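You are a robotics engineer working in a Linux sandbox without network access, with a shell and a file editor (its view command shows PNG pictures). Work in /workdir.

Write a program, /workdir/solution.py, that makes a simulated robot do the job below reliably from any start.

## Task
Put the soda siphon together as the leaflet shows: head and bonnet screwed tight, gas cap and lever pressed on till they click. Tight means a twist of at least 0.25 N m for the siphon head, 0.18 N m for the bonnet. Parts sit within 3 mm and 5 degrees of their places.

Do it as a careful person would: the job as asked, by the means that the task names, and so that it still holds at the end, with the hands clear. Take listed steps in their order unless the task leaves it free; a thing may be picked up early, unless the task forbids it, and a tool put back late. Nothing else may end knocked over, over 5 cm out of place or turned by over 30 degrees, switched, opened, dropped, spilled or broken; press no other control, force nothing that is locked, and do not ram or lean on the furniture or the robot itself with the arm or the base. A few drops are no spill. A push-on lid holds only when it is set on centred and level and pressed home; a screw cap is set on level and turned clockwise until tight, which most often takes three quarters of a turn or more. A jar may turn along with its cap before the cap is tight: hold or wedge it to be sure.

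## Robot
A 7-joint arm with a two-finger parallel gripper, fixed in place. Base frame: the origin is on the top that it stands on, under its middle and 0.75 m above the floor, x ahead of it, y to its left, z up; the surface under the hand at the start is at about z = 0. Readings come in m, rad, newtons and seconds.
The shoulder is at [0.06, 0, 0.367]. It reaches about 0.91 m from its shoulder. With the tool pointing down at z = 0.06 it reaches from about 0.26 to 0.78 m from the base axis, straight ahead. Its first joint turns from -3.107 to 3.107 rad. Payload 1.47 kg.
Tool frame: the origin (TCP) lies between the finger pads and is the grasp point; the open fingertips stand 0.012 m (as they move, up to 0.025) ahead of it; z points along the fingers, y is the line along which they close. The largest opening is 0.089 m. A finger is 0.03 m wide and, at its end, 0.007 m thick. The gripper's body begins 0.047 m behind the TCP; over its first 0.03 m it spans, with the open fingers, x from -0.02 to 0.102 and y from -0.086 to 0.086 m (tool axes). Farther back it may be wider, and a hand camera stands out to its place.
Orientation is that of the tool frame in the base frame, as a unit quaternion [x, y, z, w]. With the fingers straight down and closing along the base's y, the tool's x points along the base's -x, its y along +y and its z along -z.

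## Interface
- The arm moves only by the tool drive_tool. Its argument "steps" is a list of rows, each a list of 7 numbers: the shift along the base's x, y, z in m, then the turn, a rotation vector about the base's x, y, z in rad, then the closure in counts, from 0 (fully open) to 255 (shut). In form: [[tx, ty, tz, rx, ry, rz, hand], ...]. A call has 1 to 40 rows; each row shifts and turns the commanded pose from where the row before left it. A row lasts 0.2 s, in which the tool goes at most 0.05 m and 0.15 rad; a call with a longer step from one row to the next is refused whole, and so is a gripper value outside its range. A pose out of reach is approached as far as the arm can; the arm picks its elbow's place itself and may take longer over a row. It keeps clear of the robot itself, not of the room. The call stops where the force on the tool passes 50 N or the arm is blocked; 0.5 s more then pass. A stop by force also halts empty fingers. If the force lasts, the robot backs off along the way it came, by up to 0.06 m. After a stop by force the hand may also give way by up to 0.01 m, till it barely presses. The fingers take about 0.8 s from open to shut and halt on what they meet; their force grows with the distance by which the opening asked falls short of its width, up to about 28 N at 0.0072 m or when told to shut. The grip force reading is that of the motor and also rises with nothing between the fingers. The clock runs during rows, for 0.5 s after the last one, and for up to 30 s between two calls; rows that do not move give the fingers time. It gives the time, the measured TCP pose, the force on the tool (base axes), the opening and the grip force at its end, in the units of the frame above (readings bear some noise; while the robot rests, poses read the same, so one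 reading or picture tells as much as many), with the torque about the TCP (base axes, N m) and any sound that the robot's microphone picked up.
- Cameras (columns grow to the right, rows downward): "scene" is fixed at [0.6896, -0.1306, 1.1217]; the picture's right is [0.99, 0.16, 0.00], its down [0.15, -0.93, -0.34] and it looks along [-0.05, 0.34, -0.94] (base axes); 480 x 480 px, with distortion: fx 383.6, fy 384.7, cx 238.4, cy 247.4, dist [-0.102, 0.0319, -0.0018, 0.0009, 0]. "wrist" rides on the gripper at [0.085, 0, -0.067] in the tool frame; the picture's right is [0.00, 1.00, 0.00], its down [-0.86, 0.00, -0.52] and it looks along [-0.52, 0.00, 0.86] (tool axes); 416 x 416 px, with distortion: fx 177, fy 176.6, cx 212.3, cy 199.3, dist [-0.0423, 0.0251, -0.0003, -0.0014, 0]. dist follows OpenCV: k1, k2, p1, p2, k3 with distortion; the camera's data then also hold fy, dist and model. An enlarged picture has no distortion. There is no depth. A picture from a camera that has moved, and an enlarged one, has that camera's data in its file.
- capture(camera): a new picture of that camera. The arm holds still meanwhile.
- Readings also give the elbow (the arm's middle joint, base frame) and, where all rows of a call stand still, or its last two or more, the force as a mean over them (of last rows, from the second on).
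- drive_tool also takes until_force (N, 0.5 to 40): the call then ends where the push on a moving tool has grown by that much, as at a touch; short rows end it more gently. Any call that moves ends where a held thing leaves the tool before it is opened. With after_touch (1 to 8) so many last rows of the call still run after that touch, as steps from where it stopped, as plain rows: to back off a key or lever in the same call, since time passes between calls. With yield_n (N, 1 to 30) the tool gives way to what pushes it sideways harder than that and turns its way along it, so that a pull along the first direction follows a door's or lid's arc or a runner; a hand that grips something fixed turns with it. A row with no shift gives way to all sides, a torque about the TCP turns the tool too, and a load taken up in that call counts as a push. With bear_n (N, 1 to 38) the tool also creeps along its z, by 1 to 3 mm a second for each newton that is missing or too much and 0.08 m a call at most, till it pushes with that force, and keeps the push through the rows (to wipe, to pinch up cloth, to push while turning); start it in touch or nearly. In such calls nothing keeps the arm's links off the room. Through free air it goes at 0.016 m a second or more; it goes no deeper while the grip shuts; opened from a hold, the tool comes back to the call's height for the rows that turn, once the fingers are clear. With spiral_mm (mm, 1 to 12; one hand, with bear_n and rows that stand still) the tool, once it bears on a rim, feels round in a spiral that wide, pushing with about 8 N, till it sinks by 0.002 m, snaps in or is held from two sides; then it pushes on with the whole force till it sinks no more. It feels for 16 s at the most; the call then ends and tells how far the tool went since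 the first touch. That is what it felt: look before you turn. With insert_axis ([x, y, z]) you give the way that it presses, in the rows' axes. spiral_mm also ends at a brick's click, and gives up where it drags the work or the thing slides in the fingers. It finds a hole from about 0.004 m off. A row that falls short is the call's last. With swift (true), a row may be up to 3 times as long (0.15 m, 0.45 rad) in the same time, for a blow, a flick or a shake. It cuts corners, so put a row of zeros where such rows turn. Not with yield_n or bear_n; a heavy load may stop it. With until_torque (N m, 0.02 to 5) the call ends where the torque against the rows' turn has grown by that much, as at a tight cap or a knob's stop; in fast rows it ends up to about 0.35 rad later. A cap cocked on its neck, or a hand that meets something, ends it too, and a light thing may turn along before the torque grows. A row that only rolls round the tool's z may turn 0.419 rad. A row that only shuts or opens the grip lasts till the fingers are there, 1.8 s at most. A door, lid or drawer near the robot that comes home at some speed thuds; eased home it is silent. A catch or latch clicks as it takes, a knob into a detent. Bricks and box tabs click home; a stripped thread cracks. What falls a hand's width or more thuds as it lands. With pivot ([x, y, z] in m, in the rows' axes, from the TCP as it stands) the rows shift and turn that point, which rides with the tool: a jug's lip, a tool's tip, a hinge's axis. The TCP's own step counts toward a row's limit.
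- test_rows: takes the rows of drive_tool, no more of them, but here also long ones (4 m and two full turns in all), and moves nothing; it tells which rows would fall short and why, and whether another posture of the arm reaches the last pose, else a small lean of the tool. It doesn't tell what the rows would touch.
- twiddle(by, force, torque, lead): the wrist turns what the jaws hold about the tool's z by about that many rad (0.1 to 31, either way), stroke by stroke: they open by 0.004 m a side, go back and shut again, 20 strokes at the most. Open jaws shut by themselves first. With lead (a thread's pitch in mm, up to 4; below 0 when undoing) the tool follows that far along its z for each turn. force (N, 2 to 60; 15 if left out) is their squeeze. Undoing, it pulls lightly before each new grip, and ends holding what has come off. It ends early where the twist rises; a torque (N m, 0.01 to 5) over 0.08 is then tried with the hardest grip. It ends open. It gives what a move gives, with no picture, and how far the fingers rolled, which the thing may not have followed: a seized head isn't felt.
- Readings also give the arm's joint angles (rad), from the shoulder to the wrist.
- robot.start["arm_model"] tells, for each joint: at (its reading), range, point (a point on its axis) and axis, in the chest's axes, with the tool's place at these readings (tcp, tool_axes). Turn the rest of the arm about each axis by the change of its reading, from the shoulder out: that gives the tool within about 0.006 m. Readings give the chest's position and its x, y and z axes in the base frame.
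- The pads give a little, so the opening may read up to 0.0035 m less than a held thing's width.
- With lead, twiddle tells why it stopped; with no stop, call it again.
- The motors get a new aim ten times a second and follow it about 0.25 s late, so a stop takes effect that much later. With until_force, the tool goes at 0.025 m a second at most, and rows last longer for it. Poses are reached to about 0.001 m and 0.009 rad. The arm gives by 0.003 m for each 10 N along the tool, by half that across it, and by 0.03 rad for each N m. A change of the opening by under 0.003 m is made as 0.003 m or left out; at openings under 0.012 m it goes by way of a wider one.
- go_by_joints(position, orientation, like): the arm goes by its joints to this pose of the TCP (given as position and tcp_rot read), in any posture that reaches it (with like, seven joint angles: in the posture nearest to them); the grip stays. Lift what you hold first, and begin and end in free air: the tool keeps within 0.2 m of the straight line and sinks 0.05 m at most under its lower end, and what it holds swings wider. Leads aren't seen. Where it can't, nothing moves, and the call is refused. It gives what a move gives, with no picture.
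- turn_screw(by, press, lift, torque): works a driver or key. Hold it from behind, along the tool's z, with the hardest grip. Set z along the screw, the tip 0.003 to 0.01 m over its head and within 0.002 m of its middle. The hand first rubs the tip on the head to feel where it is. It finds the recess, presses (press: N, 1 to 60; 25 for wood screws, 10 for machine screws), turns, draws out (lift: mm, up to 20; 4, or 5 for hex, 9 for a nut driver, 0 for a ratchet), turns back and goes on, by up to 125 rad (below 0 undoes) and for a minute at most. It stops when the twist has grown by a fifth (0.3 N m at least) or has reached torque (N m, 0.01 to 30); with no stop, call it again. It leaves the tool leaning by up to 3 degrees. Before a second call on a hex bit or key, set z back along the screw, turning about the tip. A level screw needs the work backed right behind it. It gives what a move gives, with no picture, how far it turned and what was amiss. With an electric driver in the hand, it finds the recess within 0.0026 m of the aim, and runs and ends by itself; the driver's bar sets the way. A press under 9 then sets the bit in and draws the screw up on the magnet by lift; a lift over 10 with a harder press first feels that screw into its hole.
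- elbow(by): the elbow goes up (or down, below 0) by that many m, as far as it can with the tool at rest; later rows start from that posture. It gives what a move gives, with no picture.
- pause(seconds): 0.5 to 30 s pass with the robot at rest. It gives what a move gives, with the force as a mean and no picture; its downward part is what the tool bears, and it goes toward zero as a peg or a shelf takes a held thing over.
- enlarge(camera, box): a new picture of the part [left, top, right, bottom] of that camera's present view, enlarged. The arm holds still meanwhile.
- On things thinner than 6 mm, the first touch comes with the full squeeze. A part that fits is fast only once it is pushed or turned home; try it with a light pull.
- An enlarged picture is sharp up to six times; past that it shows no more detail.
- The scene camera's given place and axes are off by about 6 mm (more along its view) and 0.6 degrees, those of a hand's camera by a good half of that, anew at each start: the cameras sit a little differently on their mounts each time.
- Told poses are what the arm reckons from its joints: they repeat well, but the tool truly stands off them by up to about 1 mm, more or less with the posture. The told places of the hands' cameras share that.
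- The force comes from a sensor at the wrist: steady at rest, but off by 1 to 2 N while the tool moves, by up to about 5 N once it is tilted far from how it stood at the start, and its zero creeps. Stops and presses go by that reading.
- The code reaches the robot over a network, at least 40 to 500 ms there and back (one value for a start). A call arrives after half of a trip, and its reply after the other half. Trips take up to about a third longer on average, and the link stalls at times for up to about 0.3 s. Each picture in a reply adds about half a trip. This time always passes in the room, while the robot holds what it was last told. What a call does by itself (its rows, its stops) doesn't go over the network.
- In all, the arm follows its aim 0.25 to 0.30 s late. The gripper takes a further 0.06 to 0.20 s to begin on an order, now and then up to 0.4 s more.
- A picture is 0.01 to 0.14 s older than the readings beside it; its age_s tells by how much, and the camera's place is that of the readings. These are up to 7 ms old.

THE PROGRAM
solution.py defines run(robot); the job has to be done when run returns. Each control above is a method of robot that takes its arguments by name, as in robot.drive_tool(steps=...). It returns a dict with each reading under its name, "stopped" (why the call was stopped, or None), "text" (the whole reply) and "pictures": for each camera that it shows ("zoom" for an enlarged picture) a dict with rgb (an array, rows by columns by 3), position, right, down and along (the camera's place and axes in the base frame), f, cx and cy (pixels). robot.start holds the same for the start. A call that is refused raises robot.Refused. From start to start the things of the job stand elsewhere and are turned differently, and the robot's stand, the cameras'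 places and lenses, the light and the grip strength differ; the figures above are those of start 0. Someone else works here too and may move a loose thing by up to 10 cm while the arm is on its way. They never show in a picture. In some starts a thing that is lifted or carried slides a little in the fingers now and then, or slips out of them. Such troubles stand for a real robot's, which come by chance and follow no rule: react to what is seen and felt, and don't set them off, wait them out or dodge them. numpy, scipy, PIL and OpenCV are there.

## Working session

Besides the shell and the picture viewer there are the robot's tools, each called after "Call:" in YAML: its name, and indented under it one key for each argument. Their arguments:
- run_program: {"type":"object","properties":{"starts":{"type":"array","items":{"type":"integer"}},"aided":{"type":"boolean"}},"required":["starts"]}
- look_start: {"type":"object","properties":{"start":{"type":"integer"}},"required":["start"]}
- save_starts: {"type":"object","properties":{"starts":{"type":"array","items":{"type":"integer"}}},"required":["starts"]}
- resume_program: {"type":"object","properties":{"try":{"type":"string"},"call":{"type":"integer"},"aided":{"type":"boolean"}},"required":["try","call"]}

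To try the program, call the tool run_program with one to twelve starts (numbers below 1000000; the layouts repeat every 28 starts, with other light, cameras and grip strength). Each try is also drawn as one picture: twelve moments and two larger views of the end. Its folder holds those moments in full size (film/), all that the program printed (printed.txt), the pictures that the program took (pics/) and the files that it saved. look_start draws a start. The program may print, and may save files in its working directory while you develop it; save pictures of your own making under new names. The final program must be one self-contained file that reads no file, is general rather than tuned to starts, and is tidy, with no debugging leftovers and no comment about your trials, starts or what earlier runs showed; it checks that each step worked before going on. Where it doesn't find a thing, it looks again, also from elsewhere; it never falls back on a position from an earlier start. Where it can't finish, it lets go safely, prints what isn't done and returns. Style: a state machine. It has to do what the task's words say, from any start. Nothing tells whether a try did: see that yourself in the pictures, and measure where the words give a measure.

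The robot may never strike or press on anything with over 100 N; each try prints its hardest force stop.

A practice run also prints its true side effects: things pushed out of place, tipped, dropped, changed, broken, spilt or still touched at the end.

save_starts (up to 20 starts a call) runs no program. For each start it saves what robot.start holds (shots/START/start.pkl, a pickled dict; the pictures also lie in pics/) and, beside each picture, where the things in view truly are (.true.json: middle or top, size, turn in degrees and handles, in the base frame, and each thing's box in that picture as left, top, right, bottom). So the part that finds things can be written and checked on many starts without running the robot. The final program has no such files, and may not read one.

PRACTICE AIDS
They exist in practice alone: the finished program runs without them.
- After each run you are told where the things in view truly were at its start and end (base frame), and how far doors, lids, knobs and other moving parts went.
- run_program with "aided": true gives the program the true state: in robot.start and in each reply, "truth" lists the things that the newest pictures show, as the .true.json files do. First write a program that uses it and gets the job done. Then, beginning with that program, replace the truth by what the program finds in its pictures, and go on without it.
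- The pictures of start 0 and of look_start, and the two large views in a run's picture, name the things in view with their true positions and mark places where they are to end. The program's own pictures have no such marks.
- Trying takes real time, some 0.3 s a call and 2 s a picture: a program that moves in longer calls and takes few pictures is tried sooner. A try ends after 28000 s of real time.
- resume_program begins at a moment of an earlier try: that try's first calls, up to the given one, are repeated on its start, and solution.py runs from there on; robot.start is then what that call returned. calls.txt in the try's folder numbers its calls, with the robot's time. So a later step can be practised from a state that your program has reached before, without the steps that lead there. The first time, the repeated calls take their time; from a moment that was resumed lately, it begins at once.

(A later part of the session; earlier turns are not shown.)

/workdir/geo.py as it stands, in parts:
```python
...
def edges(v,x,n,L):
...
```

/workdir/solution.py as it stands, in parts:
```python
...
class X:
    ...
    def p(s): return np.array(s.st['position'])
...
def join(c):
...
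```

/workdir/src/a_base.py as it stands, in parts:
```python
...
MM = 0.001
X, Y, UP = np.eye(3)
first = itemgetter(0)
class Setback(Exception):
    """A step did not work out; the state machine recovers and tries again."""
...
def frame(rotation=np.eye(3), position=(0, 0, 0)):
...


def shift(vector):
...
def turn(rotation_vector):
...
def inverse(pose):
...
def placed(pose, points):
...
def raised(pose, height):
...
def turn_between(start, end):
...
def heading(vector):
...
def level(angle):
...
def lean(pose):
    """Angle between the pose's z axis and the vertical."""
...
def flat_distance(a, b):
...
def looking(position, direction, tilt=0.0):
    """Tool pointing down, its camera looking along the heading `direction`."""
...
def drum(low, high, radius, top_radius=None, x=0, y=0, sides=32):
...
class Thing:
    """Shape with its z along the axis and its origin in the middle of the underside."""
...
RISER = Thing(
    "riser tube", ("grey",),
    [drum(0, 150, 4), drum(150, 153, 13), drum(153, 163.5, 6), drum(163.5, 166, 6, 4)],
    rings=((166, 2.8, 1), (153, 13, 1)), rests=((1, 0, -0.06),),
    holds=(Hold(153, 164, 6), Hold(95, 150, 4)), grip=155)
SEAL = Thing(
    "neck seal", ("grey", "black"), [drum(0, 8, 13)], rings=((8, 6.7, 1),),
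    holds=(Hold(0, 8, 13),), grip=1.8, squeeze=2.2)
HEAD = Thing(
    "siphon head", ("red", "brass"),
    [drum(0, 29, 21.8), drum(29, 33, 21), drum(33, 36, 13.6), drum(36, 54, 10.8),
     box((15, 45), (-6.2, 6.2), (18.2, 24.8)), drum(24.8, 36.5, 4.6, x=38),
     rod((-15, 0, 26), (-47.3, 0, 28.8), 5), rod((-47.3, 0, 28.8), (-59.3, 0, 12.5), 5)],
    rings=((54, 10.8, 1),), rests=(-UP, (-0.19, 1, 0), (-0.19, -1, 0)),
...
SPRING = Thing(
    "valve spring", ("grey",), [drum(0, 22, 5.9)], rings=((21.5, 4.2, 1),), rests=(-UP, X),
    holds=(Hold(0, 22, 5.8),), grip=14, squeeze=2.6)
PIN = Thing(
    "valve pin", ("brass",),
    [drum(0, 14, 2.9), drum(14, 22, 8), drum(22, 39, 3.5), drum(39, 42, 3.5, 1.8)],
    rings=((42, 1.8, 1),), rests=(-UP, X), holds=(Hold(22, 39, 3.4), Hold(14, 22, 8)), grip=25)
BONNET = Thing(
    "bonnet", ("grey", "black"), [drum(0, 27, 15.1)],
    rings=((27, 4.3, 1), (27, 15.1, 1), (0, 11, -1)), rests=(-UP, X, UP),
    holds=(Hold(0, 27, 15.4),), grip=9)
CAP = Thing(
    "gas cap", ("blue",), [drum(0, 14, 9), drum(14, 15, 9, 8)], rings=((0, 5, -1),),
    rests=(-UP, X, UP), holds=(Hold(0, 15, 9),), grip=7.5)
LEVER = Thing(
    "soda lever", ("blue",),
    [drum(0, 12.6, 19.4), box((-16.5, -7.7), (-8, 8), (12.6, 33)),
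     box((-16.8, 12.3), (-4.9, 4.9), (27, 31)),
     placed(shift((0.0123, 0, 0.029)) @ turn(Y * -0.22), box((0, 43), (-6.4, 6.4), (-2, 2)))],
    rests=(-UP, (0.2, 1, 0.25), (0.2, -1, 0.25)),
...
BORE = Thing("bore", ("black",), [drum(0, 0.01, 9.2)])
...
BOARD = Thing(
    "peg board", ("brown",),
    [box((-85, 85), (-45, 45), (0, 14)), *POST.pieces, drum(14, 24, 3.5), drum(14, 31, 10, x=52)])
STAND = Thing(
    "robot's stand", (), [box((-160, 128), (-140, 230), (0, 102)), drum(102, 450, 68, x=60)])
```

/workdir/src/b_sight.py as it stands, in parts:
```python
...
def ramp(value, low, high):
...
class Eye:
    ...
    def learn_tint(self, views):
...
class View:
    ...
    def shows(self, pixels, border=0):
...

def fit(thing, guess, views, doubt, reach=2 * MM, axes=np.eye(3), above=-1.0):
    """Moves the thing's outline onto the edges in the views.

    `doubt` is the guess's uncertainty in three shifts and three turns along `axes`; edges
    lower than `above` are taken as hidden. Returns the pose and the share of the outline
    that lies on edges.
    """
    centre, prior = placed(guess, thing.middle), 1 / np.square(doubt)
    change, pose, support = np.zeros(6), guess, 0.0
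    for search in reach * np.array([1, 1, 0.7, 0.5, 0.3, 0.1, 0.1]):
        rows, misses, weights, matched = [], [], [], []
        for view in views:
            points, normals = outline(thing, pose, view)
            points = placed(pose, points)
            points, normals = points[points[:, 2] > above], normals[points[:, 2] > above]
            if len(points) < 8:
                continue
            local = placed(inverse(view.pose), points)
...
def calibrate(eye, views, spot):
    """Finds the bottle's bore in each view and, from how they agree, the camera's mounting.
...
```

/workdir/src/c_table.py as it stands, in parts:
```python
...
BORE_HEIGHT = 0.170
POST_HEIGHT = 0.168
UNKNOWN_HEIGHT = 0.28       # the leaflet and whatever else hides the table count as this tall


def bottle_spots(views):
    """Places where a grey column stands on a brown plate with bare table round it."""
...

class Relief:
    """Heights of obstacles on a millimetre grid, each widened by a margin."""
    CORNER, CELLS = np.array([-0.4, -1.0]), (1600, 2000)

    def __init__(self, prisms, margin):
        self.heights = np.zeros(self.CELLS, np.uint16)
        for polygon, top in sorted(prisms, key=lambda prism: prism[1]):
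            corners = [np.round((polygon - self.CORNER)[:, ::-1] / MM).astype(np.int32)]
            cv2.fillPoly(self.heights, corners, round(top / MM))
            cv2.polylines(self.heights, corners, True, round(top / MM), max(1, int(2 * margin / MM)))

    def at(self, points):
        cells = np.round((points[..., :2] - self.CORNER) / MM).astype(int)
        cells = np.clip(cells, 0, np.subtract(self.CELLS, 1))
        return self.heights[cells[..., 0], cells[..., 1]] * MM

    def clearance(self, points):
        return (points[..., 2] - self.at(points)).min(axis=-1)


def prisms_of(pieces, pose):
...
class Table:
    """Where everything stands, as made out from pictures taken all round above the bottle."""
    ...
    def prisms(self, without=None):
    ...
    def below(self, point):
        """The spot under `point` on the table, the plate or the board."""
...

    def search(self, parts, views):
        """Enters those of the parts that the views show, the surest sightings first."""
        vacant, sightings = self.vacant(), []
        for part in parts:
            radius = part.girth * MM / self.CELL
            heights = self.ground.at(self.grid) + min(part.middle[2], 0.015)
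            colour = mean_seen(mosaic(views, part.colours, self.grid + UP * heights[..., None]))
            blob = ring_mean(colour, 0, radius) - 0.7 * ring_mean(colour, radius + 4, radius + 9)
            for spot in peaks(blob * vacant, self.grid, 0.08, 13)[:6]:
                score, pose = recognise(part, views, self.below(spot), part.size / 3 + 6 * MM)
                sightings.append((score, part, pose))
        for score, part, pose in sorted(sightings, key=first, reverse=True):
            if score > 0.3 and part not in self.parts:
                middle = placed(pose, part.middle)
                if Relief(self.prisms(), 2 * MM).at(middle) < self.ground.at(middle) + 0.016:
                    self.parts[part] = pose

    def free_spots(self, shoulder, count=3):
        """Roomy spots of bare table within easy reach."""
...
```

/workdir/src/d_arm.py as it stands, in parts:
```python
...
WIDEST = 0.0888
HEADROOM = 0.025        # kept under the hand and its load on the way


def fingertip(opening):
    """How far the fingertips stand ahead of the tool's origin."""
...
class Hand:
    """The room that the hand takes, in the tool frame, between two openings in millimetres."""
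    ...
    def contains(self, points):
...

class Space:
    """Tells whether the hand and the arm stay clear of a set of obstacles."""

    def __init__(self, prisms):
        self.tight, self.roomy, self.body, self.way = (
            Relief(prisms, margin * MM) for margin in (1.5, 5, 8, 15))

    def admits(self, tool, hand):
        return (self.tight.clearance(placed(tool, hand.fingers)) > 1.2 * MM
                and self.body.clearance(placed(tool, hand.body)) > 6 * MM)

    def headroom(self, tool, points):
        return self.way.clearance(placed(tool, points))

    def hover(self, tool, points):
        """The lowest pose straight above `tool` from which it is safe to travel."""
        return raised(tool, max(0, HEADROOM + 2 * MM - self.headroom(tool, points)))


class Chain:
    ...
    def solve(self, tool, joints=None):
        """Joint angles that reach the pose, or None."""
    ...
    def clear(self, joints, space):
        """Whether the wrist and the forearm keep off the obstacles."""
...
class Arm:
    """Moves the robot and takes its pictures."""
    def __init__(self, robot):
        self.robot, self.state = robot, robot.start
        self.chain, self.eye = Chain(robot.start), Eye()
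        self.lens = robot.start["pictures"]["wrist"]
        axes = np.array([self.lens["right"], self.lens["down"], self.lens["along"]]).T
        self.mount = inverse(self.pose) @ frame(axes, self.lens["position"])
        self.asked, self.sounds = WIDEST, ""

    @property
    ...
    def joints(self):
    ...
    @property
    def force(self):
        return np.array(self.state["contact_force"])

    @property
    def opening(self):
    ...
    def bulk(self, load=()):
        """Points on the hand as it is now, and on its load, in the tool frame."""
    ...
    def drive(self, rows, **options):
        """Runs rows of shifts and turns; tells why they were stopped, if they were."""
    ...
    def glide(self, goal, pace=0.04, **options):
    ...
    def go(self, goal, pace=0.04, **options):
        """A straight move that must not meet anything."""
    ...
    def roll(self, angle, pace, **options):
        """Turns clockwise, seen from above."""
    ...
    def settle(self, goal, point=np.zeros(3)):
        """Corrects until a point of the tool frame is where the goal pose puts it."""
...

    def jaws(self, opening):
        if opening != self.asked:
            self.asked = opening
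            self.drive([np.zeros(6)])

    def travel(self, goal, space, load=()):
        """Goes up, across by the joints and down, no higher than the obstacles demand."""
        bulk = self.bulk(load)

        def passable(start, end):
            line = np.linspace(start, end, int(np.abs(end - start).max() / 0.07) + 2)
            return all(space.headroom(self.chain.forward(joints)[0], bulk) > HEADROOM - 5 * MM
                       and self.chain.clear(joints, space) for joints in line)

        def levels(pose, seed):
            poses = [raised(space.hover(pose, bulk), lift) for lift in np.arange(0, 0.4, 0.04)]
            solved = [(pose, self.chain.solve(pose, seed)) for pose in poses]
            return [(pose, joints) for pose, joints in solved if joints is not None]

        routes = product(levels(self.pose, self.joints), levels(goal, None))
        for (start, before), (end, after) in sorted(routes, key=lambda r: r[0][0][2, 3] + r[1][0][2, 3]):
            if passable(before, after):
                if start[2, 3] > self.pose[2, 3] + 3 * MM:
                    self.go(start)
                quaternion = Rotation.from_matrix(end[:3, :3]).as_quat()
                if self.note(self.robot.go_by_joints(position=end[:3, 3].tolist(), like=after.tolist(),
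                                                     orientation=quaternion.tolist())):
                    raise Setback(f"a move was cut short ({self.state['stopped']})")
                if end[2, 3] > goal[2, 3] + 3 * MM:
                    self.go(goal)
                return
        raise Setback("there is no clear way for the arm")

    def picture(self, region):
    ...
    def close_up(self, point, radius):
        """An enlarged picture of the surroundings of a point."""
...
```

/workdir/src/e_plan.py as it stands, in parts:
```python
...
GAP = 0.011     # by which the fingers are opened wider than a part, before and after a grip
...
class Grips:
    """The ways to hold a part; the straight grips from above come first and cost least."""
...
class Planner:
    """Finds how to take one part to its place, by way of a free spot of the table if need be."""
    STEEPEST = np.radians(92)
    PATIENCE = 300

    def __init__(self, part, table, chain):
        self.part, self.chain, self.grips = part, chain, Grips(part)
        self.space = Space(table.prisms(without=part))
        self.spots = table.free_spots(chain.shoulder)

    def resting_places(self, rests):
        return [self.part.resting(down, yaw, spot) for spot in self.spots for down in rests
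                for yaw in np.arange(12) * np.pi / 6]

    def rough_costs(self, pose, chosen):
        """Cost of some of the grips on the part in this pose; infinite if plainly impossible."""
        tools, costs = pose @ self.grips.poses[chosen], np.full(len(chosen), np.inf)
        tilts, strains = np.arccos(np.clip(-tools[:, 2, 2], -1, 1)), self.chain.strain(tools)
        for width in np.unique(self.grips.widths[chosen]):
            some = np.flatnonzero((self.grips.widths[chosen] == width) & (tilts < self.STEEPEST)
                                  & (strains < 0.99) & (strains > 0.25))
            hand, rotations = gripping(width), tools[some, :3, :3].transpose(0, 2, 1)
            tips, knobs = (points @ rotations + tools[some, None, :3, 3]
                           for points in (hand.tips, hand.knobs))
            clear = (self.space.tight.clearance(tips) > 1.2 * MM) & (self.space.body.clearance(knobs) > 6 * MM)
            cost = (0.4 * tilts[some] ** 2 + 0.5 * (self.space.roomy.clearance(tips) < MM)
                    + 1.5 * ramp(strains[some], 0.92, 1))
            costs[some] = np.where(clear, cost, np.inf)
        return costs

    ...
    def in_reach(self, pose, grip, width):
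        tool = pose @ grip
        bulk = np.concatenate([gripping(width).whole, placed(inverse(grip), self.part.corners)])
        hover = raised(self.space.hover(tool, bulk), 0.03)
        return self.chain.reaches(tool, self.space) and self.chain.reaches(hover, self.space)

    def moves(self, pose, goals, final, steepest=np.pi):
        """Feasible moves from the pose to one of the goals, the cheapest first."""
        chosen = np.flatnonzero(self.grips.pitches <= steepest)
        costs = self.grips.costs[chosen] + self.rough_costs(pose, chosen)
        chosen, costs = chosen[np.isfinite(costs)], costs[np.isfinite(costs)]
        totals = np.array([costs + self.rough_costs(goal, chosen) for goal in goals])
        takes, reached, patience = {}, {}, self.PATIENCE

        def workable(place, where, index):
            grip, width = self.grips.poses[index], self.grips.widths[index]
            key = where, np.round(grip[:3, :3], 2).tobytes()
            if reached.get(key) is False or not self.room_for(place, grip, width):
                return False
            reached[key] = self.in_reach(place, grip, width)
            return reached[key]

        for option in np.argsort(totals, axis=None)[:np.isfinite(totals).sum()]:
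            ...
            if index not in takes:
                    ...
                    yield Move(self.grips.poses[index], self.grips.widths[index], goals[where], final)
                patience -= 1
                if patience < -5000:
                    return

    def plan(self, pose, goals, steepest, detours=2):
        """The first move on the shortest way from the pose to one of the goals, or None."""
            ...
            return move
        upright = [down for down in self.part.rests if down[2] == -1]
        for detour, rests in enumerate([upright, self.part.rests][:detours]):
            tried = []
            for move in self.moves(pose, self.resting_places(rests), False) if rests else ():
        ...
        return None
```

```bash
cd /workdir && python3 - <<'E'
import re
def sub(f,a,b):
    s=open(f).read(); assert s.count(a)==1,(f,a,s.count(a)); open(f,'w').write(s.replace(a,b))
# sight: pivot for fit, rests for recognise
sub('src/b_sight.py','def fit(thing, guess, views, doubt, reach=2 * MM, axes=np.eye(3), above=-1.0):','def fit(thing, guess, views, doubt, reach=2 * MM, above=-1.0, axes=np.eye(3), centre=None):')
sub('src/b_sight.py','''    `doubt` is the guess's uncertainty in three shifts and three turns along `axes`; edges
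    lower than `above` are taken as hidden. Returns the pose and the share of the outline
    that lies on edges.
    """
    centre, prior = placed(guess, thing.middle), 1 / np.square(doubt)
    change, pose, support = np.zeros(6), guess, 0.0
''','''    `doubt` is the guess's uncertainty in three shifts along `axes` and three turns about
    `centre`; edges lower than `above` are taken as hidden. Returns the pose and the share of
    the outline that lies on edges.
    """
    centre = placed(guess, thing.middle) if centre is None else centre
    prior, change, pose, support = 1 / np.square(doubt), np.zeros(6), guess, 0.0
''')
# table: riser, doubted sightings
sub('src/c_table.py','''    def search(self, parts, views):
        """Enters those of the parts that the views show, the surest sightings first."""
        vacant, sightings = self.vacant(), []
        for part in parts:
''','''    def search(self, parts, views, doubted=()):
        """Enters those of the parts that the views show, the surest sightings first.

        `doubted` lists parts and spots at which a closer look has not found them.
        """
        if RISER in parts:
            pose, support = racked_riser(self.fixtures[BOARD] @ shift(RACK), views)
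            if support > 0.3:
                self.parts[RISER] = pose
        vacant, sightings = self.vacant(), []
        for part in (part for part in parts if part not in self.parts):
''')
sub('src/c_table.py','''                sightings.append((score, part, pose))
        for score, part, pose in sorted(sightings, key=first, reverse=True):
            if score > 0.3 and part not in self.parts:
''','''                doubts = sum(other is part and flat_distance(spot, place) < 0.02
                             for other, place in doubted)
                if score > 0.3:
                    sightings.append((score - doubts, part, pose))
        for _, part, pose in sorted(sightings, key=first, reverse=True):
            if part not in self.parts:
''')
sub('src/c_table.py','''class Relief:''','''def racked_riser(guess, views):
    """Pose of the riser tube in the board's post, of which only the top shows."""
    return fit(RISER, guess, views, (4 * MM, 4 * MM, MM, 0.003, 0.003, 0.003), 5 * MM, POST_HEIGHT)


class Relief:''')
sub('src/c_table.py','''POST_HEIGHT = 0.168
''','''POST_HEIGHT = 0.168
RACK = (-0.055, 0.015, 0.018)   # where the riser tube stands in the board's post
''')
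sub('src/a_base.py','''STAND = Thing(''','''SIPHON = Thing("finished siphon", (), [drum(0, 245, 65)])
STAND = Thing(''')
# planner
sub('src/e_plan.py','''    STEEPEST = np.radians(92)
    PATIENCE = 300

    def __init__(self, part, table, chain):
        self.part, self.chain, self.grips = part, chain, Grips(part)
        self.space = Space(table.prisms(without=part))
        self.spots = table.free_spots(chain.shoulder)
''','''    PATIENCE = 5000

    def __init__(self, part, table, chain, extra=()):
        self.part, self.chain, self.grips = part, chain, Grips(part)
        self.space = Space([*table.prisms(without=part), *extra])
        self.spots = table.free_spots(chain.shoulder)
''')
sub('src/e_plan.py','''        for width in np.unique(self.grips.widths[chosen]):
            some = np.flatnonzero((self.grips.widths[chosen] == width) & (tilts < self.STEEPEST)
                                  & (strains < 0.99) & (strains > 0.25))
''','''        possible = ((tilts < np.where(tools[:, 2, 3] < 0.1, 1.4, 1.6))
                    & (strains < 0.99) & (strains > 0.25))
        for width in np.unique(self.grips.widths[chosen]):
            some = np.flatnonzero(possible & (self.grips.widths[chosen] == width))
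''')
sub('src/e_plan.py','''            cost = (0.4 * tilts[some] ** 2 + 0.5 * (self.space.roomy.clearance(tips) < MM)
                    + 1.5 * ramp(strains[some], 0.92, 1))
''','''            cost = (0.4 * tilts[some] ** 2 + ramp(tilts[some], 1.1, 1.6)
                    + 0.5 * (self.space.roomy.clearance(tips) < MM)
                    + 1.5 * ramp(strains[some], 0.92, 1))
''')
sub('src/e_plan.py','''        bulk = np.concatenate([gripping(width).whole, placed(inverse(grip), self.part.corners)])
        hover = raised(self.space.hover(tool, bulk), 0.03)
''','''        bulk = np.concatenate([opened_from(width).whole, placed(inverse(grip), self.part.corners)])
        hover = raised(self.space.hover(tool, bulk), 0.035)
''')
sub('src/e_plan.py','''                patience -= 1
                if patience < -5000:
''','''                patience -= 1
                if patience == 0:
''')
sub('src/e_plan.py','''        upright = [down for down in self.part.rests if down[2] == -1]
        for detour, rests in enumerate([upright, self.part.rests][:detours]):
''','''        for detour, rests in enumerate([self.upright, self.part.rests][:detours]):
''')
sub('src/e_plan.py','''        self.spots = table.free_spots(chain.shoulder)
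''','''        self.spots = table.free_spots(chain.shoulder)
        self.upright = [down for down in part.rests if down[2] == -1]
''')
sub('src/e_plan.py','''    def plan(self, pose, goals''','''    def fetch(self, pose):
        """A move that brings the part to a free spot, or None."""
        places = self.resting_places(self.upright if lean(pose) < 0.3 else self.part.rests)
        return next(self.moves(pose, places, False), None)

    def plan(self, pose, goals''')
# arm
sub('src/d_arm.py','''class Space:''','''def opened_from(width):
    """The room that the hand takes between this opening and its widest."""
    return Hand(round(width / MM), round(WIDEST / MM))


class Space:''')
sub('src/d_arm.py','''        self.asked, self.sounds = WIDEST, ""
''','''        self.asked, self.sounds, self.unloaded = WIDEST, "", np.zeros(3)
''')
sub('src/d_arm.py','''    def force(self):
        return np.array(self.state["contact_force"])
''','''    def force(self):
        """The force on the tool since it was last tared."""
        return self.state["contact_force"] - self.unloaded
''')
sub('src/d_arm.py','''    def jaws(self, opening):''','''    def tare(self):
        self.drive(np.zeros((2, 6)))
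        self.unloaded = np.array(self.state["contact_force"])

    def bear(self, push, slant):
        """One short step toward pressing down with `push`, the force leaning by `slant`."""
        force = self.force
        aside = 0.15 * MM * (force[:2] - slant[:2] * force[2])
        rise = np.clip((force[2] - push) / STIFFNESS, -2 * MM, 5 * MM)
        self.drive([(*aside / 2, rise / 2, 0, 0, 0)] * 2 + [np.zeros(6)] * 2)

    def jaws(self, opening):''')
sub('src/d_arm.py','''HEADROOM = 0.025        # kept under the hand and its load on the way
''','''HEADROOM = 0.025        # kept under the hand and its load on the way
STIFFNESS = 1600        # of the arm and the siphon together when pressing down, in N/m
TWIST_LIMIT = 2.85      # how far the last joint is turned either way
''')
sub('src/d_arm.py','''    def travel(self, goal, space, load=()):''','''    def withdraw(self, space):
        """Rises straight out of the clutter and opens wide."""
        self.go(space.hover(self.pose, opened_from(self.opening).whole))
        self.jaws(WIDEST)

    def travel(self, goal, space, load=()):''')
s=open('src/d_arm.py').read()
s+='''
    def awkwardness(self, tool, point, space):
        """How poorly the camera would see a point with the hand open; over 1 if not at all."""
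        camera = tool @ self.mount
        local = placed(inverse(camera), point)
        distance = np.linalg.norm(local)
        sight = camera[:3, 3] + np.outer(np.arange(0.05, distance - 0.015, 0.004) / distance,
                                         point - camera[:3, 3])
        hidden = (space.roomy.clearance(sight) < 0
                  or opened_from(WIDEST).contains(placed(inverse(tool), sight)))
        return hidden + (1 - local[2] / distance) * 3.5

    def look_round(self, point, height, count, space, shoot):
        """Pictures that `shoot` takes from evenly spaced sides of a point."""
        outward = (point - self.chain.shoulder) * (1, 1, 0)
        farthest = np.interp(height, (0.3, 0.42), (0.64, 0.58))
        position = (self.chain.shoulder * (1, 1, 0) + UP * height
                    + level(heading(outward)) * np.clip(np.linalg.norm(outward), 0.28, farthest))
        rounds = []
        for first_side in heading(outward) + np.arange(np.pi / 16, 2 * np.pi / count, np.pi / 8):
            poses = [space.hover(looking(position, first_side + side * 2 * np.pi / count), self.bulk())
                     for side in range(count)]
            stops = [(joints[6], pose) for pose in poses
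                     if (joints := self.chain.solve(pose)) is not None and self.chain.clear(joints, space)]
            cost = (3 * (count - len(stops)) + sum(self.awkwardness(pose, point, space) + 3 * pose[2, 3]
                                                   + 0.01 * twist ** 2 for twist, pose in stops))
            rounds.append((cost, sorted(stops, key=first, reverse=bool(self.joints[6] > 0))))
        views = []
        for _, pose in min(rounds, key=first)[1]:
            self.travel(pose, space)
            views += shoot()
        return views
'''
open('src/d_arm.py','w').write(s)
E
cat > src/f_job.py <<'E'


# ----------------------------------------------------------------------------- the job

@dataclass
class Thread:
    push: float     # N with which the part is held on its thread
    twist: float    # N m at which the turning ends
    hop: float      # mm by which the open fingers rise over the part's arms to turn back


@dataclass
class Step:
    """One picture of the leaflet. Heights are those of the part's underside, in millimetres."""
    part: Thing
    base: Thing         # what it is centred on
    seat: float         # where it sits in the end
    rim: float          # where it can first meet something
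    started: float      # below this it has found its way on
    deepest: float      # it is lowered no farther
    force: float        # N with which it is set on
    offset: float = 0   # from the axis, along the head's gas arm
    inside: bool = False
    thread: Thread = None
    clicks: bool = False


STEPS = (
    Step(RISER, BORE, 21, 171, 24.5, 16, 3, inside=True),
    Step(SEAL, RISER, 174, 187, 177, 170, 3),
    Step(HEAD, BORE, 154.8, 187, 166.5, 157, 3, thread=Thread(5, 0.40, 42)),
    Step(SPRING, HEAD, 191, 209, 200, 197, 2.5, inside=True),
    Step(PIN, SPRING, 199, 213, 202.5, 196, 2.5, inside=True),
    Step(BONNET, HEAD, 199, 219, 206.5, 198, 7, thread=Thread(9, 0.28, 0)),
    Step(CAP, HEAD, 181, 191.5, 185.5, 179, 6, offset=38, clicks=True),
    Step(LEVER, HEAD, 216, 226, 220.5, 214, 9, clicks=True),
)
NUDGES = [np.zeros(3)] + [level(side * 2 * np.pi / sides) * radius * MM
                          for radius, sides in ((1.3, 6), (2.6, 9)) for side in range(sides)]
TILES = [(left, 70, left + 160, 230) for left in (0, 128, 256)]
ANYWHERE = [(np.array([(-0.4, -1), (1.2, -1), (1.2, 1), (-0.4, 1)]), UNKNOWN_HEIGHT)]
HARDEST_PUSH = 45
TRIES = 6


class State(Enum):
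    FIND_BOTTLE = auto()
    SURVEY = auto()
    PREPARE = auto()
    LOCATE = auto()
    PLAN = auto()
    PICK = auto()
    SET_DOWN = auto()
    PLACE = auto()
    SCREW = auto()
    PRESS = auto()
    LET_GO = auto()
    CHECK = auto()
    RECOVER = auto()
    STOP = auto()


class Job:
    """The state machine: each state is the method of its name and returns the next state."""

    def __init__(self, robot):
        self.arm, self.refused = Arm(robot), robot.Refused
        self.table, self.bore, self.neck_views = None, None, []
        self.todo = list(STEPS)
        self.early = None       # parts to fetch before the siphon stands in their way
        self.installed = {}     # poses of the parts on the siphon
        self.doubted = []       # parts, and spots at which they turned out not to be
        self.move = None
        self.held = None        # pose of the part in the tool frame
        self.fast = False       # whether the part in hand has been tightened or has clicked
        self.setbacks = 0

    def run(self):
        state = State.FIND_BOTTLE
        while state is not State.STOP:
            try:
                state = getattr(self, state.name.lower())()
            except (Setback, self.refused) as trouble:
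                print(f"{state.name} ({self.part.name}): {trouble}")
                self.setbacks += 1
                state = State.RECOVER if self.setbacks < TRIES + 3 else State.STOP
        if self.todo:
            print("Not done:", ", ".join(step.part.name for step in self.todo))
        else:
            print("The siphon is put together.")

    # -- what is known

    @property
    def step(self):
        return self.todo[0]

    @property
    def part(self):
        return self.early[0] if self.early else self.step.part

    @property
    def carried(self):
        return self.arm.pose @ self.held

    def space(self, without=None):
        return Space(self.table.prisms(without) if self.table else ANYWHERE)

    def seat(self):
        """The pose in which the step's part is to end."""
        step = self.step
        base = self.installed.get(step.base, shift(self.bore))
        return shift(base[:3, 3] * (1, 1, 0)) @ frame(base[:3, :3]) @ shift(
            np.array([step.offset, 0, step.seat]) * MM)

    def close_ups(self, point, radius, height, count=2, without=None):
        return self.arm.look_round(point, height, count, self.space(without),
                                   lambda: [self.arm.close_up(point, radius)])

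    def sweep(self, point):
        return self.arm.look_round(point, 0.42, 4, self.space(),
                                   lambda: [self.arm.picture(tile) for tile in TILES])

    # -- finding things

    def find_bottle(self):
        arm, overviews = self.arm, []
        spread = 0.5 + 0.25 * (self.setbacks % 3)
        side = np.copysign(spread, arm.pose[1, 3])
        for azimuth in np.linspace(side, -side, 2 + self.setbacks):
            position = arm.chain.shoulder * (1, 1, 0) + 0.32 * level(azimuth) + 0.45 * UP
            arm.travel(looking(position, 0.6 * azimuth, 0.2), self.space())
            overviews.append(arm.picture((58, 10, 358, 310)))
        arm.eye.learn_tint(overviews)
        for spot in bottle_spots(overviews):
            self.neck_views = self.close_ups(spot, 0.04, 0.42, 4)
            self.bore = calibrate(arm.eye, self.neck_views, spot)
            if self.bore is not None:
                return State.SURVEY
        raise Setback("the bottle is not to be seen")

    def survey(self):
        """Maps the table; for a part that does not show, looks again from other places."""
        known = self.table.parts if self.table else {}
        views = self.sweep(self.bore)
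        self.table = Table(views, self.bore)
        self.table.parts.update(self.installed)
        self.table.search([step.part for step in self.todo], views, self.doubted)
        stations = [known[self.part][:3, 3]] if self.part in known else []
        stations += [self.bore + 0.22 * level(self.setbacks + side * np.pi / 2) for side in range(4)]
        for station in stations:
            if self.part in self.table.parts:
                break
            self.table.search([step.part for step in self.todo], self.sweep(station), self.doubted)
        if self.part not in self.table.parts:
            raise Setback("it is not to be seen")
        return State.PREPARE if self.early is None else State.LOCATE

    def prepare(self):
        """Refines the camera's mounting from close by and sees which parts have to go first."""
        arm, table = self.arm, self.table
        bore = calibrate(arm.eye, self.neck_views + self.close_ups(self.bore, 0.035, 0.23, 4), self.bore)
        if bore is None:
            raise Setback("the views of the bottle's neck do not agree")
        self.bore, self.early = bore, []
        siphon = prisms_of(SIPHON.pieces, shift(bore * (1, 1, 0)))
        for part in (SPRING, PIN, BONNET, CAP, LEVER):
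            if (part in table.parts
                    and not Planner(part, table, arm.chain, siphon).fetch(table.parts[part])
                    and Planner(part, table, arm.chain).fetch(table.parts[part])):
                self.early.append(part)
        return State.LOCATE

    def locate(self):
        """Measures the part's pose from two opposite sides."""
        part, table = self.part, self.table
        if part not in table.parts:
            return State.SURVEY
        guess = table.parts[part]
        spot = placed(guess, part.middle)
        if part is RISER and lean(guess) < 0.3:
            top = placed(guess, UP * 0.16)
            pose, score = racked_riser(guess, self.close_ups(top, 0.035, 0.26))
        else:
            views = self.close_ups(spot, 1.3 * part.size + 0.015, 0.2)
            score, pose = recognise(part, views, table.below(spot), 0.012)
        if score < 0.35:
            print(f"The {part.name} is not where it was seen; looking for it.")
            self.doubted.append((part, spot))
            self.setbacks += 1
            return State.SURVEY if self.setbacks < TRIES else State.RECOVER
        table.parts[part] = pose
        return State.PLAN

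    # -- handling a part

    def plan(self):
        part, step = self.part, self.step
        pose, planner = self.table.parts[part], Planner(part, self.table, self.arm.chain)
        if self.early:
            self.move = planner.fetch(pose)
        elif part in self.installed:
            self.move = next(planner.moves(pose, [pose], True, 0), None)
        else:
            seat = raised(self.seat(), max(step.deepest - step.seat, 0) * MM)
            yaws = [0] if part is LEVER else np.arange(12) * np.pi / 6
            self.move = planner.plan(pose, [seat @ turn(UP * yaw) for yaw in yaws],
                                     np.pi / 2 + 0.01 if step.inside else 0)
        if self.move is None:
            self.table.parts.pop(part)
            raise Setback("there is no way to take it")
        return State.PICK

    def pick(self):
        arm, part, move, space = self.arm, self.part, self.move, self.space()
        pose = self.table.parts[part]
        arm.travel(space.hover(pose @ move.grip, opened_from(move.width).whole), space)
        self.still_there(pose)
        self.take(pose @ move.grip, pose)
        if part in self.installed:
            return State.SCREW if self.step.thread else State.PRESS
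        return State.PLACE if move.final else State.SET_DOWN

    def still_there(self, pose):
        """A last look from above the part, which may have been moved meanwhile."""
        arm, part = self.arm, self.part
        racked = part is RISER and lean(pose) < 0.3
        spot = placed(pose, UP * 0.16 if racked else part.middle)
        if arm.awkwardness(arm.pose, spot, self.space(without=part)) < 0.8:
            view = arm.close_up(spot, 0.035 if racked else 1.3 * part.size + 0.008)
            seen, support = fit(part, pose, [view], (3 * MM, 3 * MM, 0.3 * MM, 0.005, 0.005, 0.1),
                                3 * MM, POST_HEIGHT if racked else -1)
            if support < 0.3 or flat_distance(seen[:, 3], pose[:, 3]) > 3.5 * MM:
                raise Setback("it has been moved")

    def take(self, tool, pose, gap=GAP):
        """Comes straight down to the tool pose and grips the part that is at `pose`."""
        arm, part, width = self.arm, self.part, self.move.width
        arm.jaws(width + gap)
        arm.settle(raised(tool, arm.pose[2, 3] - tool[2, 3]))
        arm.go(tool, 0.005, until_force=5)
        arm.settle(tool)
        arm.tare()
        arm.jaws(max(width - part.squeeze * MM, 0))
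        if not self.gripping() or arm.opening > width + 3 * MM:
            raise Setback(f"the fingers shut to {arm.opening / MM:.1f} mm")
        held = inverse(arm.pose) @ pose
        self.held = shift(Y * (inverse(self.move.grip) - held)[1, 3]) @ held

    def gripping(self):
        return self.arm.opening > self.move.width - min(self.part.squeeze * 0.7, 4) * MM - (
            self.part is SEAL) * 2 * MM

    def carry(self, goal):
        """Brings the part over the goal and sees how it sits in the fingers by then."""
        arm, part, space = self.arm, self.part, self.space(without=self.part)
        load = placed(self.held, part.corners)
        arm.go(space.hover(arm.pose, arm.bulk(load)), 0.02)
        arm.travel(space.hover(goal @ inverse(self.held), arm.bulk(load)), space, load)
        self.regard()

    def regard(self):
        arm, part, guess = self.arm, self.part, self.carried
        view = arm.close_up(placed(guess, part.middle), 1.2 * part.size + 0.008)
        across = arm.pose[:3, 1]
        along = np.cross(across, UP) / np.linalg.norm(np.cross(across, UP))
        swing = 0.04 if part is RISER else 0.015
        pose, support = max(
            (fit(part, raised(guess, -slide * MM), [view],
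                 (0.4 * MM, 0.2 * MM, 2 * MM, 0.003, swing, 0.003), 2 * MM,
                 axes=np.array([along, across, np.cross(along, across)]).T,
                 centre=placed(arm.pose, UP * 0.02)) for slide in (0, 3, 6)),
            key=itemgetter(1))
        if support < 0.25 or not self.gripping():
            self.held = None
            self.table.parts.pop(part)
            raise Setback("it has slipped out of the fingers")
        self.held = inverse(arm.pose) @ pose

    def set_down(self):
        """Sets the part on a spot of the table, from where it can be taken anew."""
        arm, goal = self.arm, self.move.goal
        self.carry(goal)
        tool = goal @ inverse(self.held)
        if not arm.glide(raised(tool, 6 * MM), 0.005, until_force=4):
            arm.settle(raised(tool, 6 * MM))
            arm.glide(raised(tool, -4 * MM), 0.002, until_force=2.5)
        self.table.parts[self.part], self.held = goal, None
        arm.jaws(self.move.width + GAP)
        arm.withdraw(self.space())
        self.early = self.early[1:]
        return State.LOCATE

    def place(self):
        """Lowers the part into its place; where it lands on a rim, feels for the way nearby."""
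        arm, step, goal = self.arm, self.step, self.move.goal
        if step.thread:
            twist = arm.chain.solve(goal @ self.move.grip)[6]
            goal = goal @ turn(UP * (twist + TWIST_LIMIT))
        self.carry(goal)
        neck = placed(self.held, UP * step.part.grip * MM)
        for nudge in NUDGES:
            tool = shift(nudge + UP * ((step.rim + 4) * MM - goal[2, 3])) @ goal @ inverse(self.held)
            arm.glide(tool, 0.005, until_force=step.force + 2)
            arm.settle(tool, neck)
            arm.tare()
            arm.glide(raised(tool, (step.deepest - step.rim - 4) * MM), 0.002, until_force=step.force)
            if self.carried[2, 3] < step.started * MM:
                self.installed[step.part] = self.table.parts[step.part] = self.seat()
                self.fast = not (step.thread or step.clicks)
                return State.SCREW if step.thread else State.PRESS if step.clicks else State.LET_GO
        raise Setback("it does not go on")

    # -- fastening

    def screw(self):
        """Turns clockwise, stroke by stroke, until the twist has risen past what is asked."""
        arm, thread = self.arm, self.step.thread
        for _ in range(10):
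            pivot = (self.carried - arm.pose)[:3, 3] * (1, 1, 0)
            stopped = arm.roll(TWIST_LIMIT - arm.joints[6], 0.05, pivot=pivot.tolist(),
                               bear_n=thread.push, until_torque=thread.twist)
            if stopped and "torque" in stopped:
                self.fast = self.carried[2, 3] < (self.step.seat + 2.5) * MM
                return State.LET_GO
            self.regrip()
        raise Setback("it does not get tight")

    def regrip(self):
        arm, part, thread = self.arm, self.part, self.step.thread
        pose = shift((self.seat() - self.carried)[:3, 3] * (1, 1, 0)) @ self.carried
        back = arm.joints[6] + TWIST_LIMIT if part.round else np.pi
        pose = pose @ turn(UP * back)
        self.held = None
        arm.jaws(self.move.width + 2 * GAP)
        arm.drive([(0, 0, (thread.hop / 2 + 1) * MM, 0, 0, 0)] * 2)
        arm.roll(-back, 0.4)
        self.take(pose @ self.move.grip, pose, 2 * GAP)

    def press(self):
        """Pushes harder and harder, along a line that does not tip the bottle, until it clicks."""
        arm, slant = self.arm, self.seat()[:3, 0] * self.step.offset / 250
        arm.sounds = ""
        for _ in range(25):
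            arm.bear(HARDEST_PUSH + 1, slant)
            self.fast = "snap" in arm.sounds or "click" in arm.sounds
            if (self.fast or arm.force[2] > HARDEST_PUSH
                    or self.carried[2, 3] < (self.step.seat - 4) * MM):
                break
        for _ in range(12):
            if arm.force[2] > 2:
                arm.bear(0, slant)
        return State.LET_GO

    def let_go(self):
        self.installed[self.part] = self.table.parts[self.part] = self.upright(self.carried)
        self.held = None
        self.arm.jaws(self.move.width + GAP)
        self.arm.withdraw(self.space())
        return State.CHECK

    def upright(self, pose):
        """The step's part standing straight at its seat's height, under the top of `pose`."""
        top = placed(pose, UP * self.part.grip * MM)
        return shift((*top[:2], self.step.seat * MM)) @ turn(UP * heading(pose[:3, 0]))

    def check(self):
        """Sees from two sides whether the part sits in its place."""
        step, part = self.step, self.part
        guess = self.installed[part]
        views = self.close_ups(placed(guess, UP * part.grip * MM),
                               0.075 if HEAD in self.installed else 0.035, 0.27)
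        if HEAD in self.installed and part is not HEAD:
            head, _ = fit(HEAD, self.installed[HEAD], views, (0.3 * MM, 0.3 * MM, 0.3 * MM, 1e-3, 1e-3, 0.05))
            self.installed[HEAD] = self.table.parts[HEAD] = head
        pose, support = fit(part, guess, views, (2 * MM, 2 * MM, 2 * MM, 0.005, 0.005, 0.1), 3 * MM,
                            step.rim * MM if step.inside else -1)
        seat = self.seat()
        off = (self.upright(pose) - seat)[:3, 3] + UP * (pose[2, 3] - seat[2, 3])
        if support < 0.3:
            del self.installed[part], self.table.parts[part]
            raise Setback("it is not in its place")
        self.installed[part] = self.table.parts[part] = self.upright(pose)
        if not self.fast or np.linalg.norm(off) > 3 * MM:
            raise Setback(f"it is not home yet, off by {np.round(off / MM, 1)} mm")
        self.todo.pop(0)
        self.setbacks, self.doubted = 0, []
        return State.LOCATE if self.todo else State.STOP

    def recover(self):
        """Puts back what the hand holds, gets clear and begins the step anew, or gives up."""
        arm, part = self.arm, self.part
        if self.held is not None and part not in self.installed and self.setbacks < TRIES + 2:
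            self.move.goal = self.table.parts[part]
            self.early = [part, *self.early] if not self.early else self.early
            return State.SET_DOWN
        if self.move is not None and arm.asked < WIDEST:
            arm.jaws(max(arm.asked, self.move.width + GAP))
        self.held = None
        arm.withdraw(self.space())
        if self.setbacks >= TRIES:
            return State.STOP
        if self.bore is None:
            return State.FIND_BOTTLE
        if self.early is None:
            return State.SURVEY
        return State.PLAN if part in self.installed else State.LOCATE


def run(robot):
    Job(robot).run()
E
cat > src/z_dev.py <<'E'


# ============================================================ development hooks (not in the final file)
import pickle as _pickle, time as _time
np.set_printoptions(precision=1, suppress=True, linewidth=170)
_truth, _log = {}, []
def _true(part):
    t = _truth.get(part.name)
    if t is None: return None
    c=np.array(t['centre']); yaw=np.radians(t['yaw']+90)
    if part is HEAD and t['tilt']>45:
        ax=level(np.radians(t['yaw']-90)); Xd=-np.cross(UP,ax)*np.cos(.19)+UP*np.sin(.19)
        R=np.array([Xd,np.cross(ax,Xd),ax]).T; return frame(R,c-R@[-.01,0,.027])
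    R=turn(UP*yaw)
    if t['tilt']>45: R=R@turn(Y*np.radians(-t['tilt']))
    off={'siphon head':[-.01,0,.027],'soda lever':[.018,0,.0205]}.get(part.name,[0,0,part.middle[2]])
    return frame(R[:3,:3],c-R[:3,:3]@off)
def _cmp(part, pose):
    tp = _true(part)
    if tp is None or pose is None: return ''
    d = (placed(pose, part.middle) - placed(tp, part.middle)) * 1000
    s = f'err {d} lean {np.degrees(lean(pose)):.1f}/{_truth[part.name]["tilt"]}'
    if not part.round: s += f' yaw {np.degrees(turn_between(tp, pose)[2]):.1f}'
    return s
class _Proxy:
    def __init__(s, robot): s.r, s.start, s.Refused, s.n, s.t = robot, robot.start, robot.Refused, 0, 0
    def __getattr__(s, name):
        def call(**k):
            try: r = getattr(s.r, name)(**k)
            except s.Refused as e:
                _log.append((name, k, ('refused', str(e)))); raise
            s.n += 1; s.t = r.get('time', s.t)
            for t in r.get('truth', []) or []: _truth[t['name']] = t
            _log.append((name, k, {**r, 'pictures': {c: {a: b for a, b in p.items() if a != 'rgb'} for c, p in r.get('pictures', {}).items()}}))
            if r.get('heard'): print(f'      heard {r["heard"]} at call {s.n}')
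            return r
        return call
_fit, _recognise, _fits = fit, recognise, []
def fit(thing, guess, views, *a, **k):
    r = _fit(thing, guess, views, *a, **k); _fits.append((thing, guess, r)); return r
def recognise(thing, *a):
    r = _recognise(thing, *a); _fits.append((thing, None, (r[1], r[0]))); return r
def _wrap(cls, name, after):
    f = getattr(cls, name)
    def g(self, *a, **k):
        _fits.clear(); r = None
        try: r = f(self, *a, **k); return r
        finally:
            try: after(self, r, *a)
            except Exception as e: print('dev', name, repr(e))
    setattr(cls, name, g)
def _state(name):
    f = getattr(Job, name)
    def g(self):
        print(f'[{self.arm.robot.n} t={self.arm.robot.t:.0f}] {name} {self.part.name}', flush=True)
        return f(self)
    setattr(Job, name, g)
def _tilt(p): return round(np.degrees(np.pi - lean(p)))
def _last(j, what):
    if _fits:
        th, guess, (pose, sup) = _fits[-1]
        print(f'    {what} sup {sup:.2f}', '' if guess is None else f'moved {(placed(pose, th.middle) - placed(guess, th.middle)) * 1000}', _cmp(th, pose))
def _regard(j, r):
    th, guess, _ = _fits[0]; pose, sup = max((f[2] for f in _fits), key=lambda x: x[1])
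    print(f'    held sups {[round(float(f[2][1]), 2) for f in _fits]} open {j.arm.opening * 1000:.1f} moved {(placed(pose, th.middle) - placed(guess, th.middle)) * 1000} before: {_cmp(th, guess)} after: {_cmp(th, pose)}')
def _check(j, r):
    for th, guess, (pose, sup) in _fits: print(f'    check {th.name} sup {sup:.2f} moved {(placed(pose, th.middle) - placed(guess, th.middle)) * 1000} yaw {np.degrees(turn_between(guess, pose)[2]):.1f}', _cmp(th, pose))
def _survey(j, r):
    print('    ' + ' | '.join(f'{p.name} ' + (f'{placed(j.table.parts[p], p.middle)[:2] * 1000} ' + (f'e{flat_distance(placed(j.table.parts[p], p.middle), placed(_true(p), p.middle)) * 1000:.0f}' if p.name in _truth else '') if p in j.table.parts else 'NONE') for p in (s.part for s in j.todo)))
_wrap(Job, 'survey', _survey)
_wrap(Job, 'prepare', lambda j, r: print('    bore', j.bore * 1000, _truth.get('siphon bottle', {}).get('centre'), 'mount', j.arm.eye.mount_error * 1000, 'early', [p.name for p in j.early]))
_wrap(Job, 'locate', lambda j, r: _last(j, 'located'))
_wrap(Job, 'still_there', lambda j, r, *a: _last(j, 'pre-grasp'))
_wrap(Job, 'regard', _regard)
_wrap(Job, 'check', _check)
_wrap(Job, 'plan', lambda j, r: j.move and print(f'    tilt {_tilt(j.table.parts[j.part] @ j.move.grip)}>{_tilt(j.move.goal @ j.move.grip)} width {j.move.width * 1000:.1f} final {j.move.final} goal {j.move.goal[:3, 3] * 1000}'))
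_wrap(Job, 'take', lambda j, r, *a: print(f'    grip {j.arm.opening * 1000:.1f} {j.arm.state["grip_force"]} F {j.arm.force}'))
_JOB = []
def _z(): j = _JOB[0]; return '' if j.held is None else f'part z {j.carried[2, 3] * 1000:.1f}'
_glide, _drive = Arm.glide, Arm.drive
def _g(self, goal, pace=0.04, **o):
    r = _glide(self, goal, pace, **o)
    if o and (r or pace == .002): print(f'    touch {bool(r)} {_z()} tool {self.pose[:3, 3] * 1000} F {self.force}')
    return r
Arm.glide = _g
_wrap(Arm, 'bear', lambda a, r, *x: x[0] and print(f'    bear F {a.force} {_z()} open {a.opening * 1000:.1f}'))
_wrap(Arm, 'roll', lambda a, r, *x: x[0] > 0 and print(f'    roll {x[0]:.2f} q7 {a.joints[6]} {_z()} F {a.force} T {a.state["ft_torque"]} {(r or "")[:60]}'))
for _s in State:
    if _s is not State.STOP: _state(_s.name.lower())
def run(robot):
    proxy = _Proxy(robot); job = Job(proxy); _JOB.append(job); t0 = _time.process_time()
    try: job.run()
    finally:
        print(f'calls {proxy.n} t={proxy.t:.0f} cpu {_time.process_time() - t0:.0f}')
        if not hasattr(robot, 'offline'): _pickle.dump((robot.start, _log), open('log.pkl', 'wb'))
E
cat > build.sh <<'E'
#!/bin/bash
# ./build.sh [dev]
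cd /workdir; if [ "$1" = dev ]; then cat src/[a-z]_*.py > solution.py; else cat src/[a-y]_*.py > solution.py; fi
python3 -m py_compile solution.py && wc -l solution.py
E
chmod +x build.sh; ./build.sh dev; python3 -m pyflakes solution.py 2>&1 | head
```

```text
1617 solution.py
python3.13: No module named pyflakes
```

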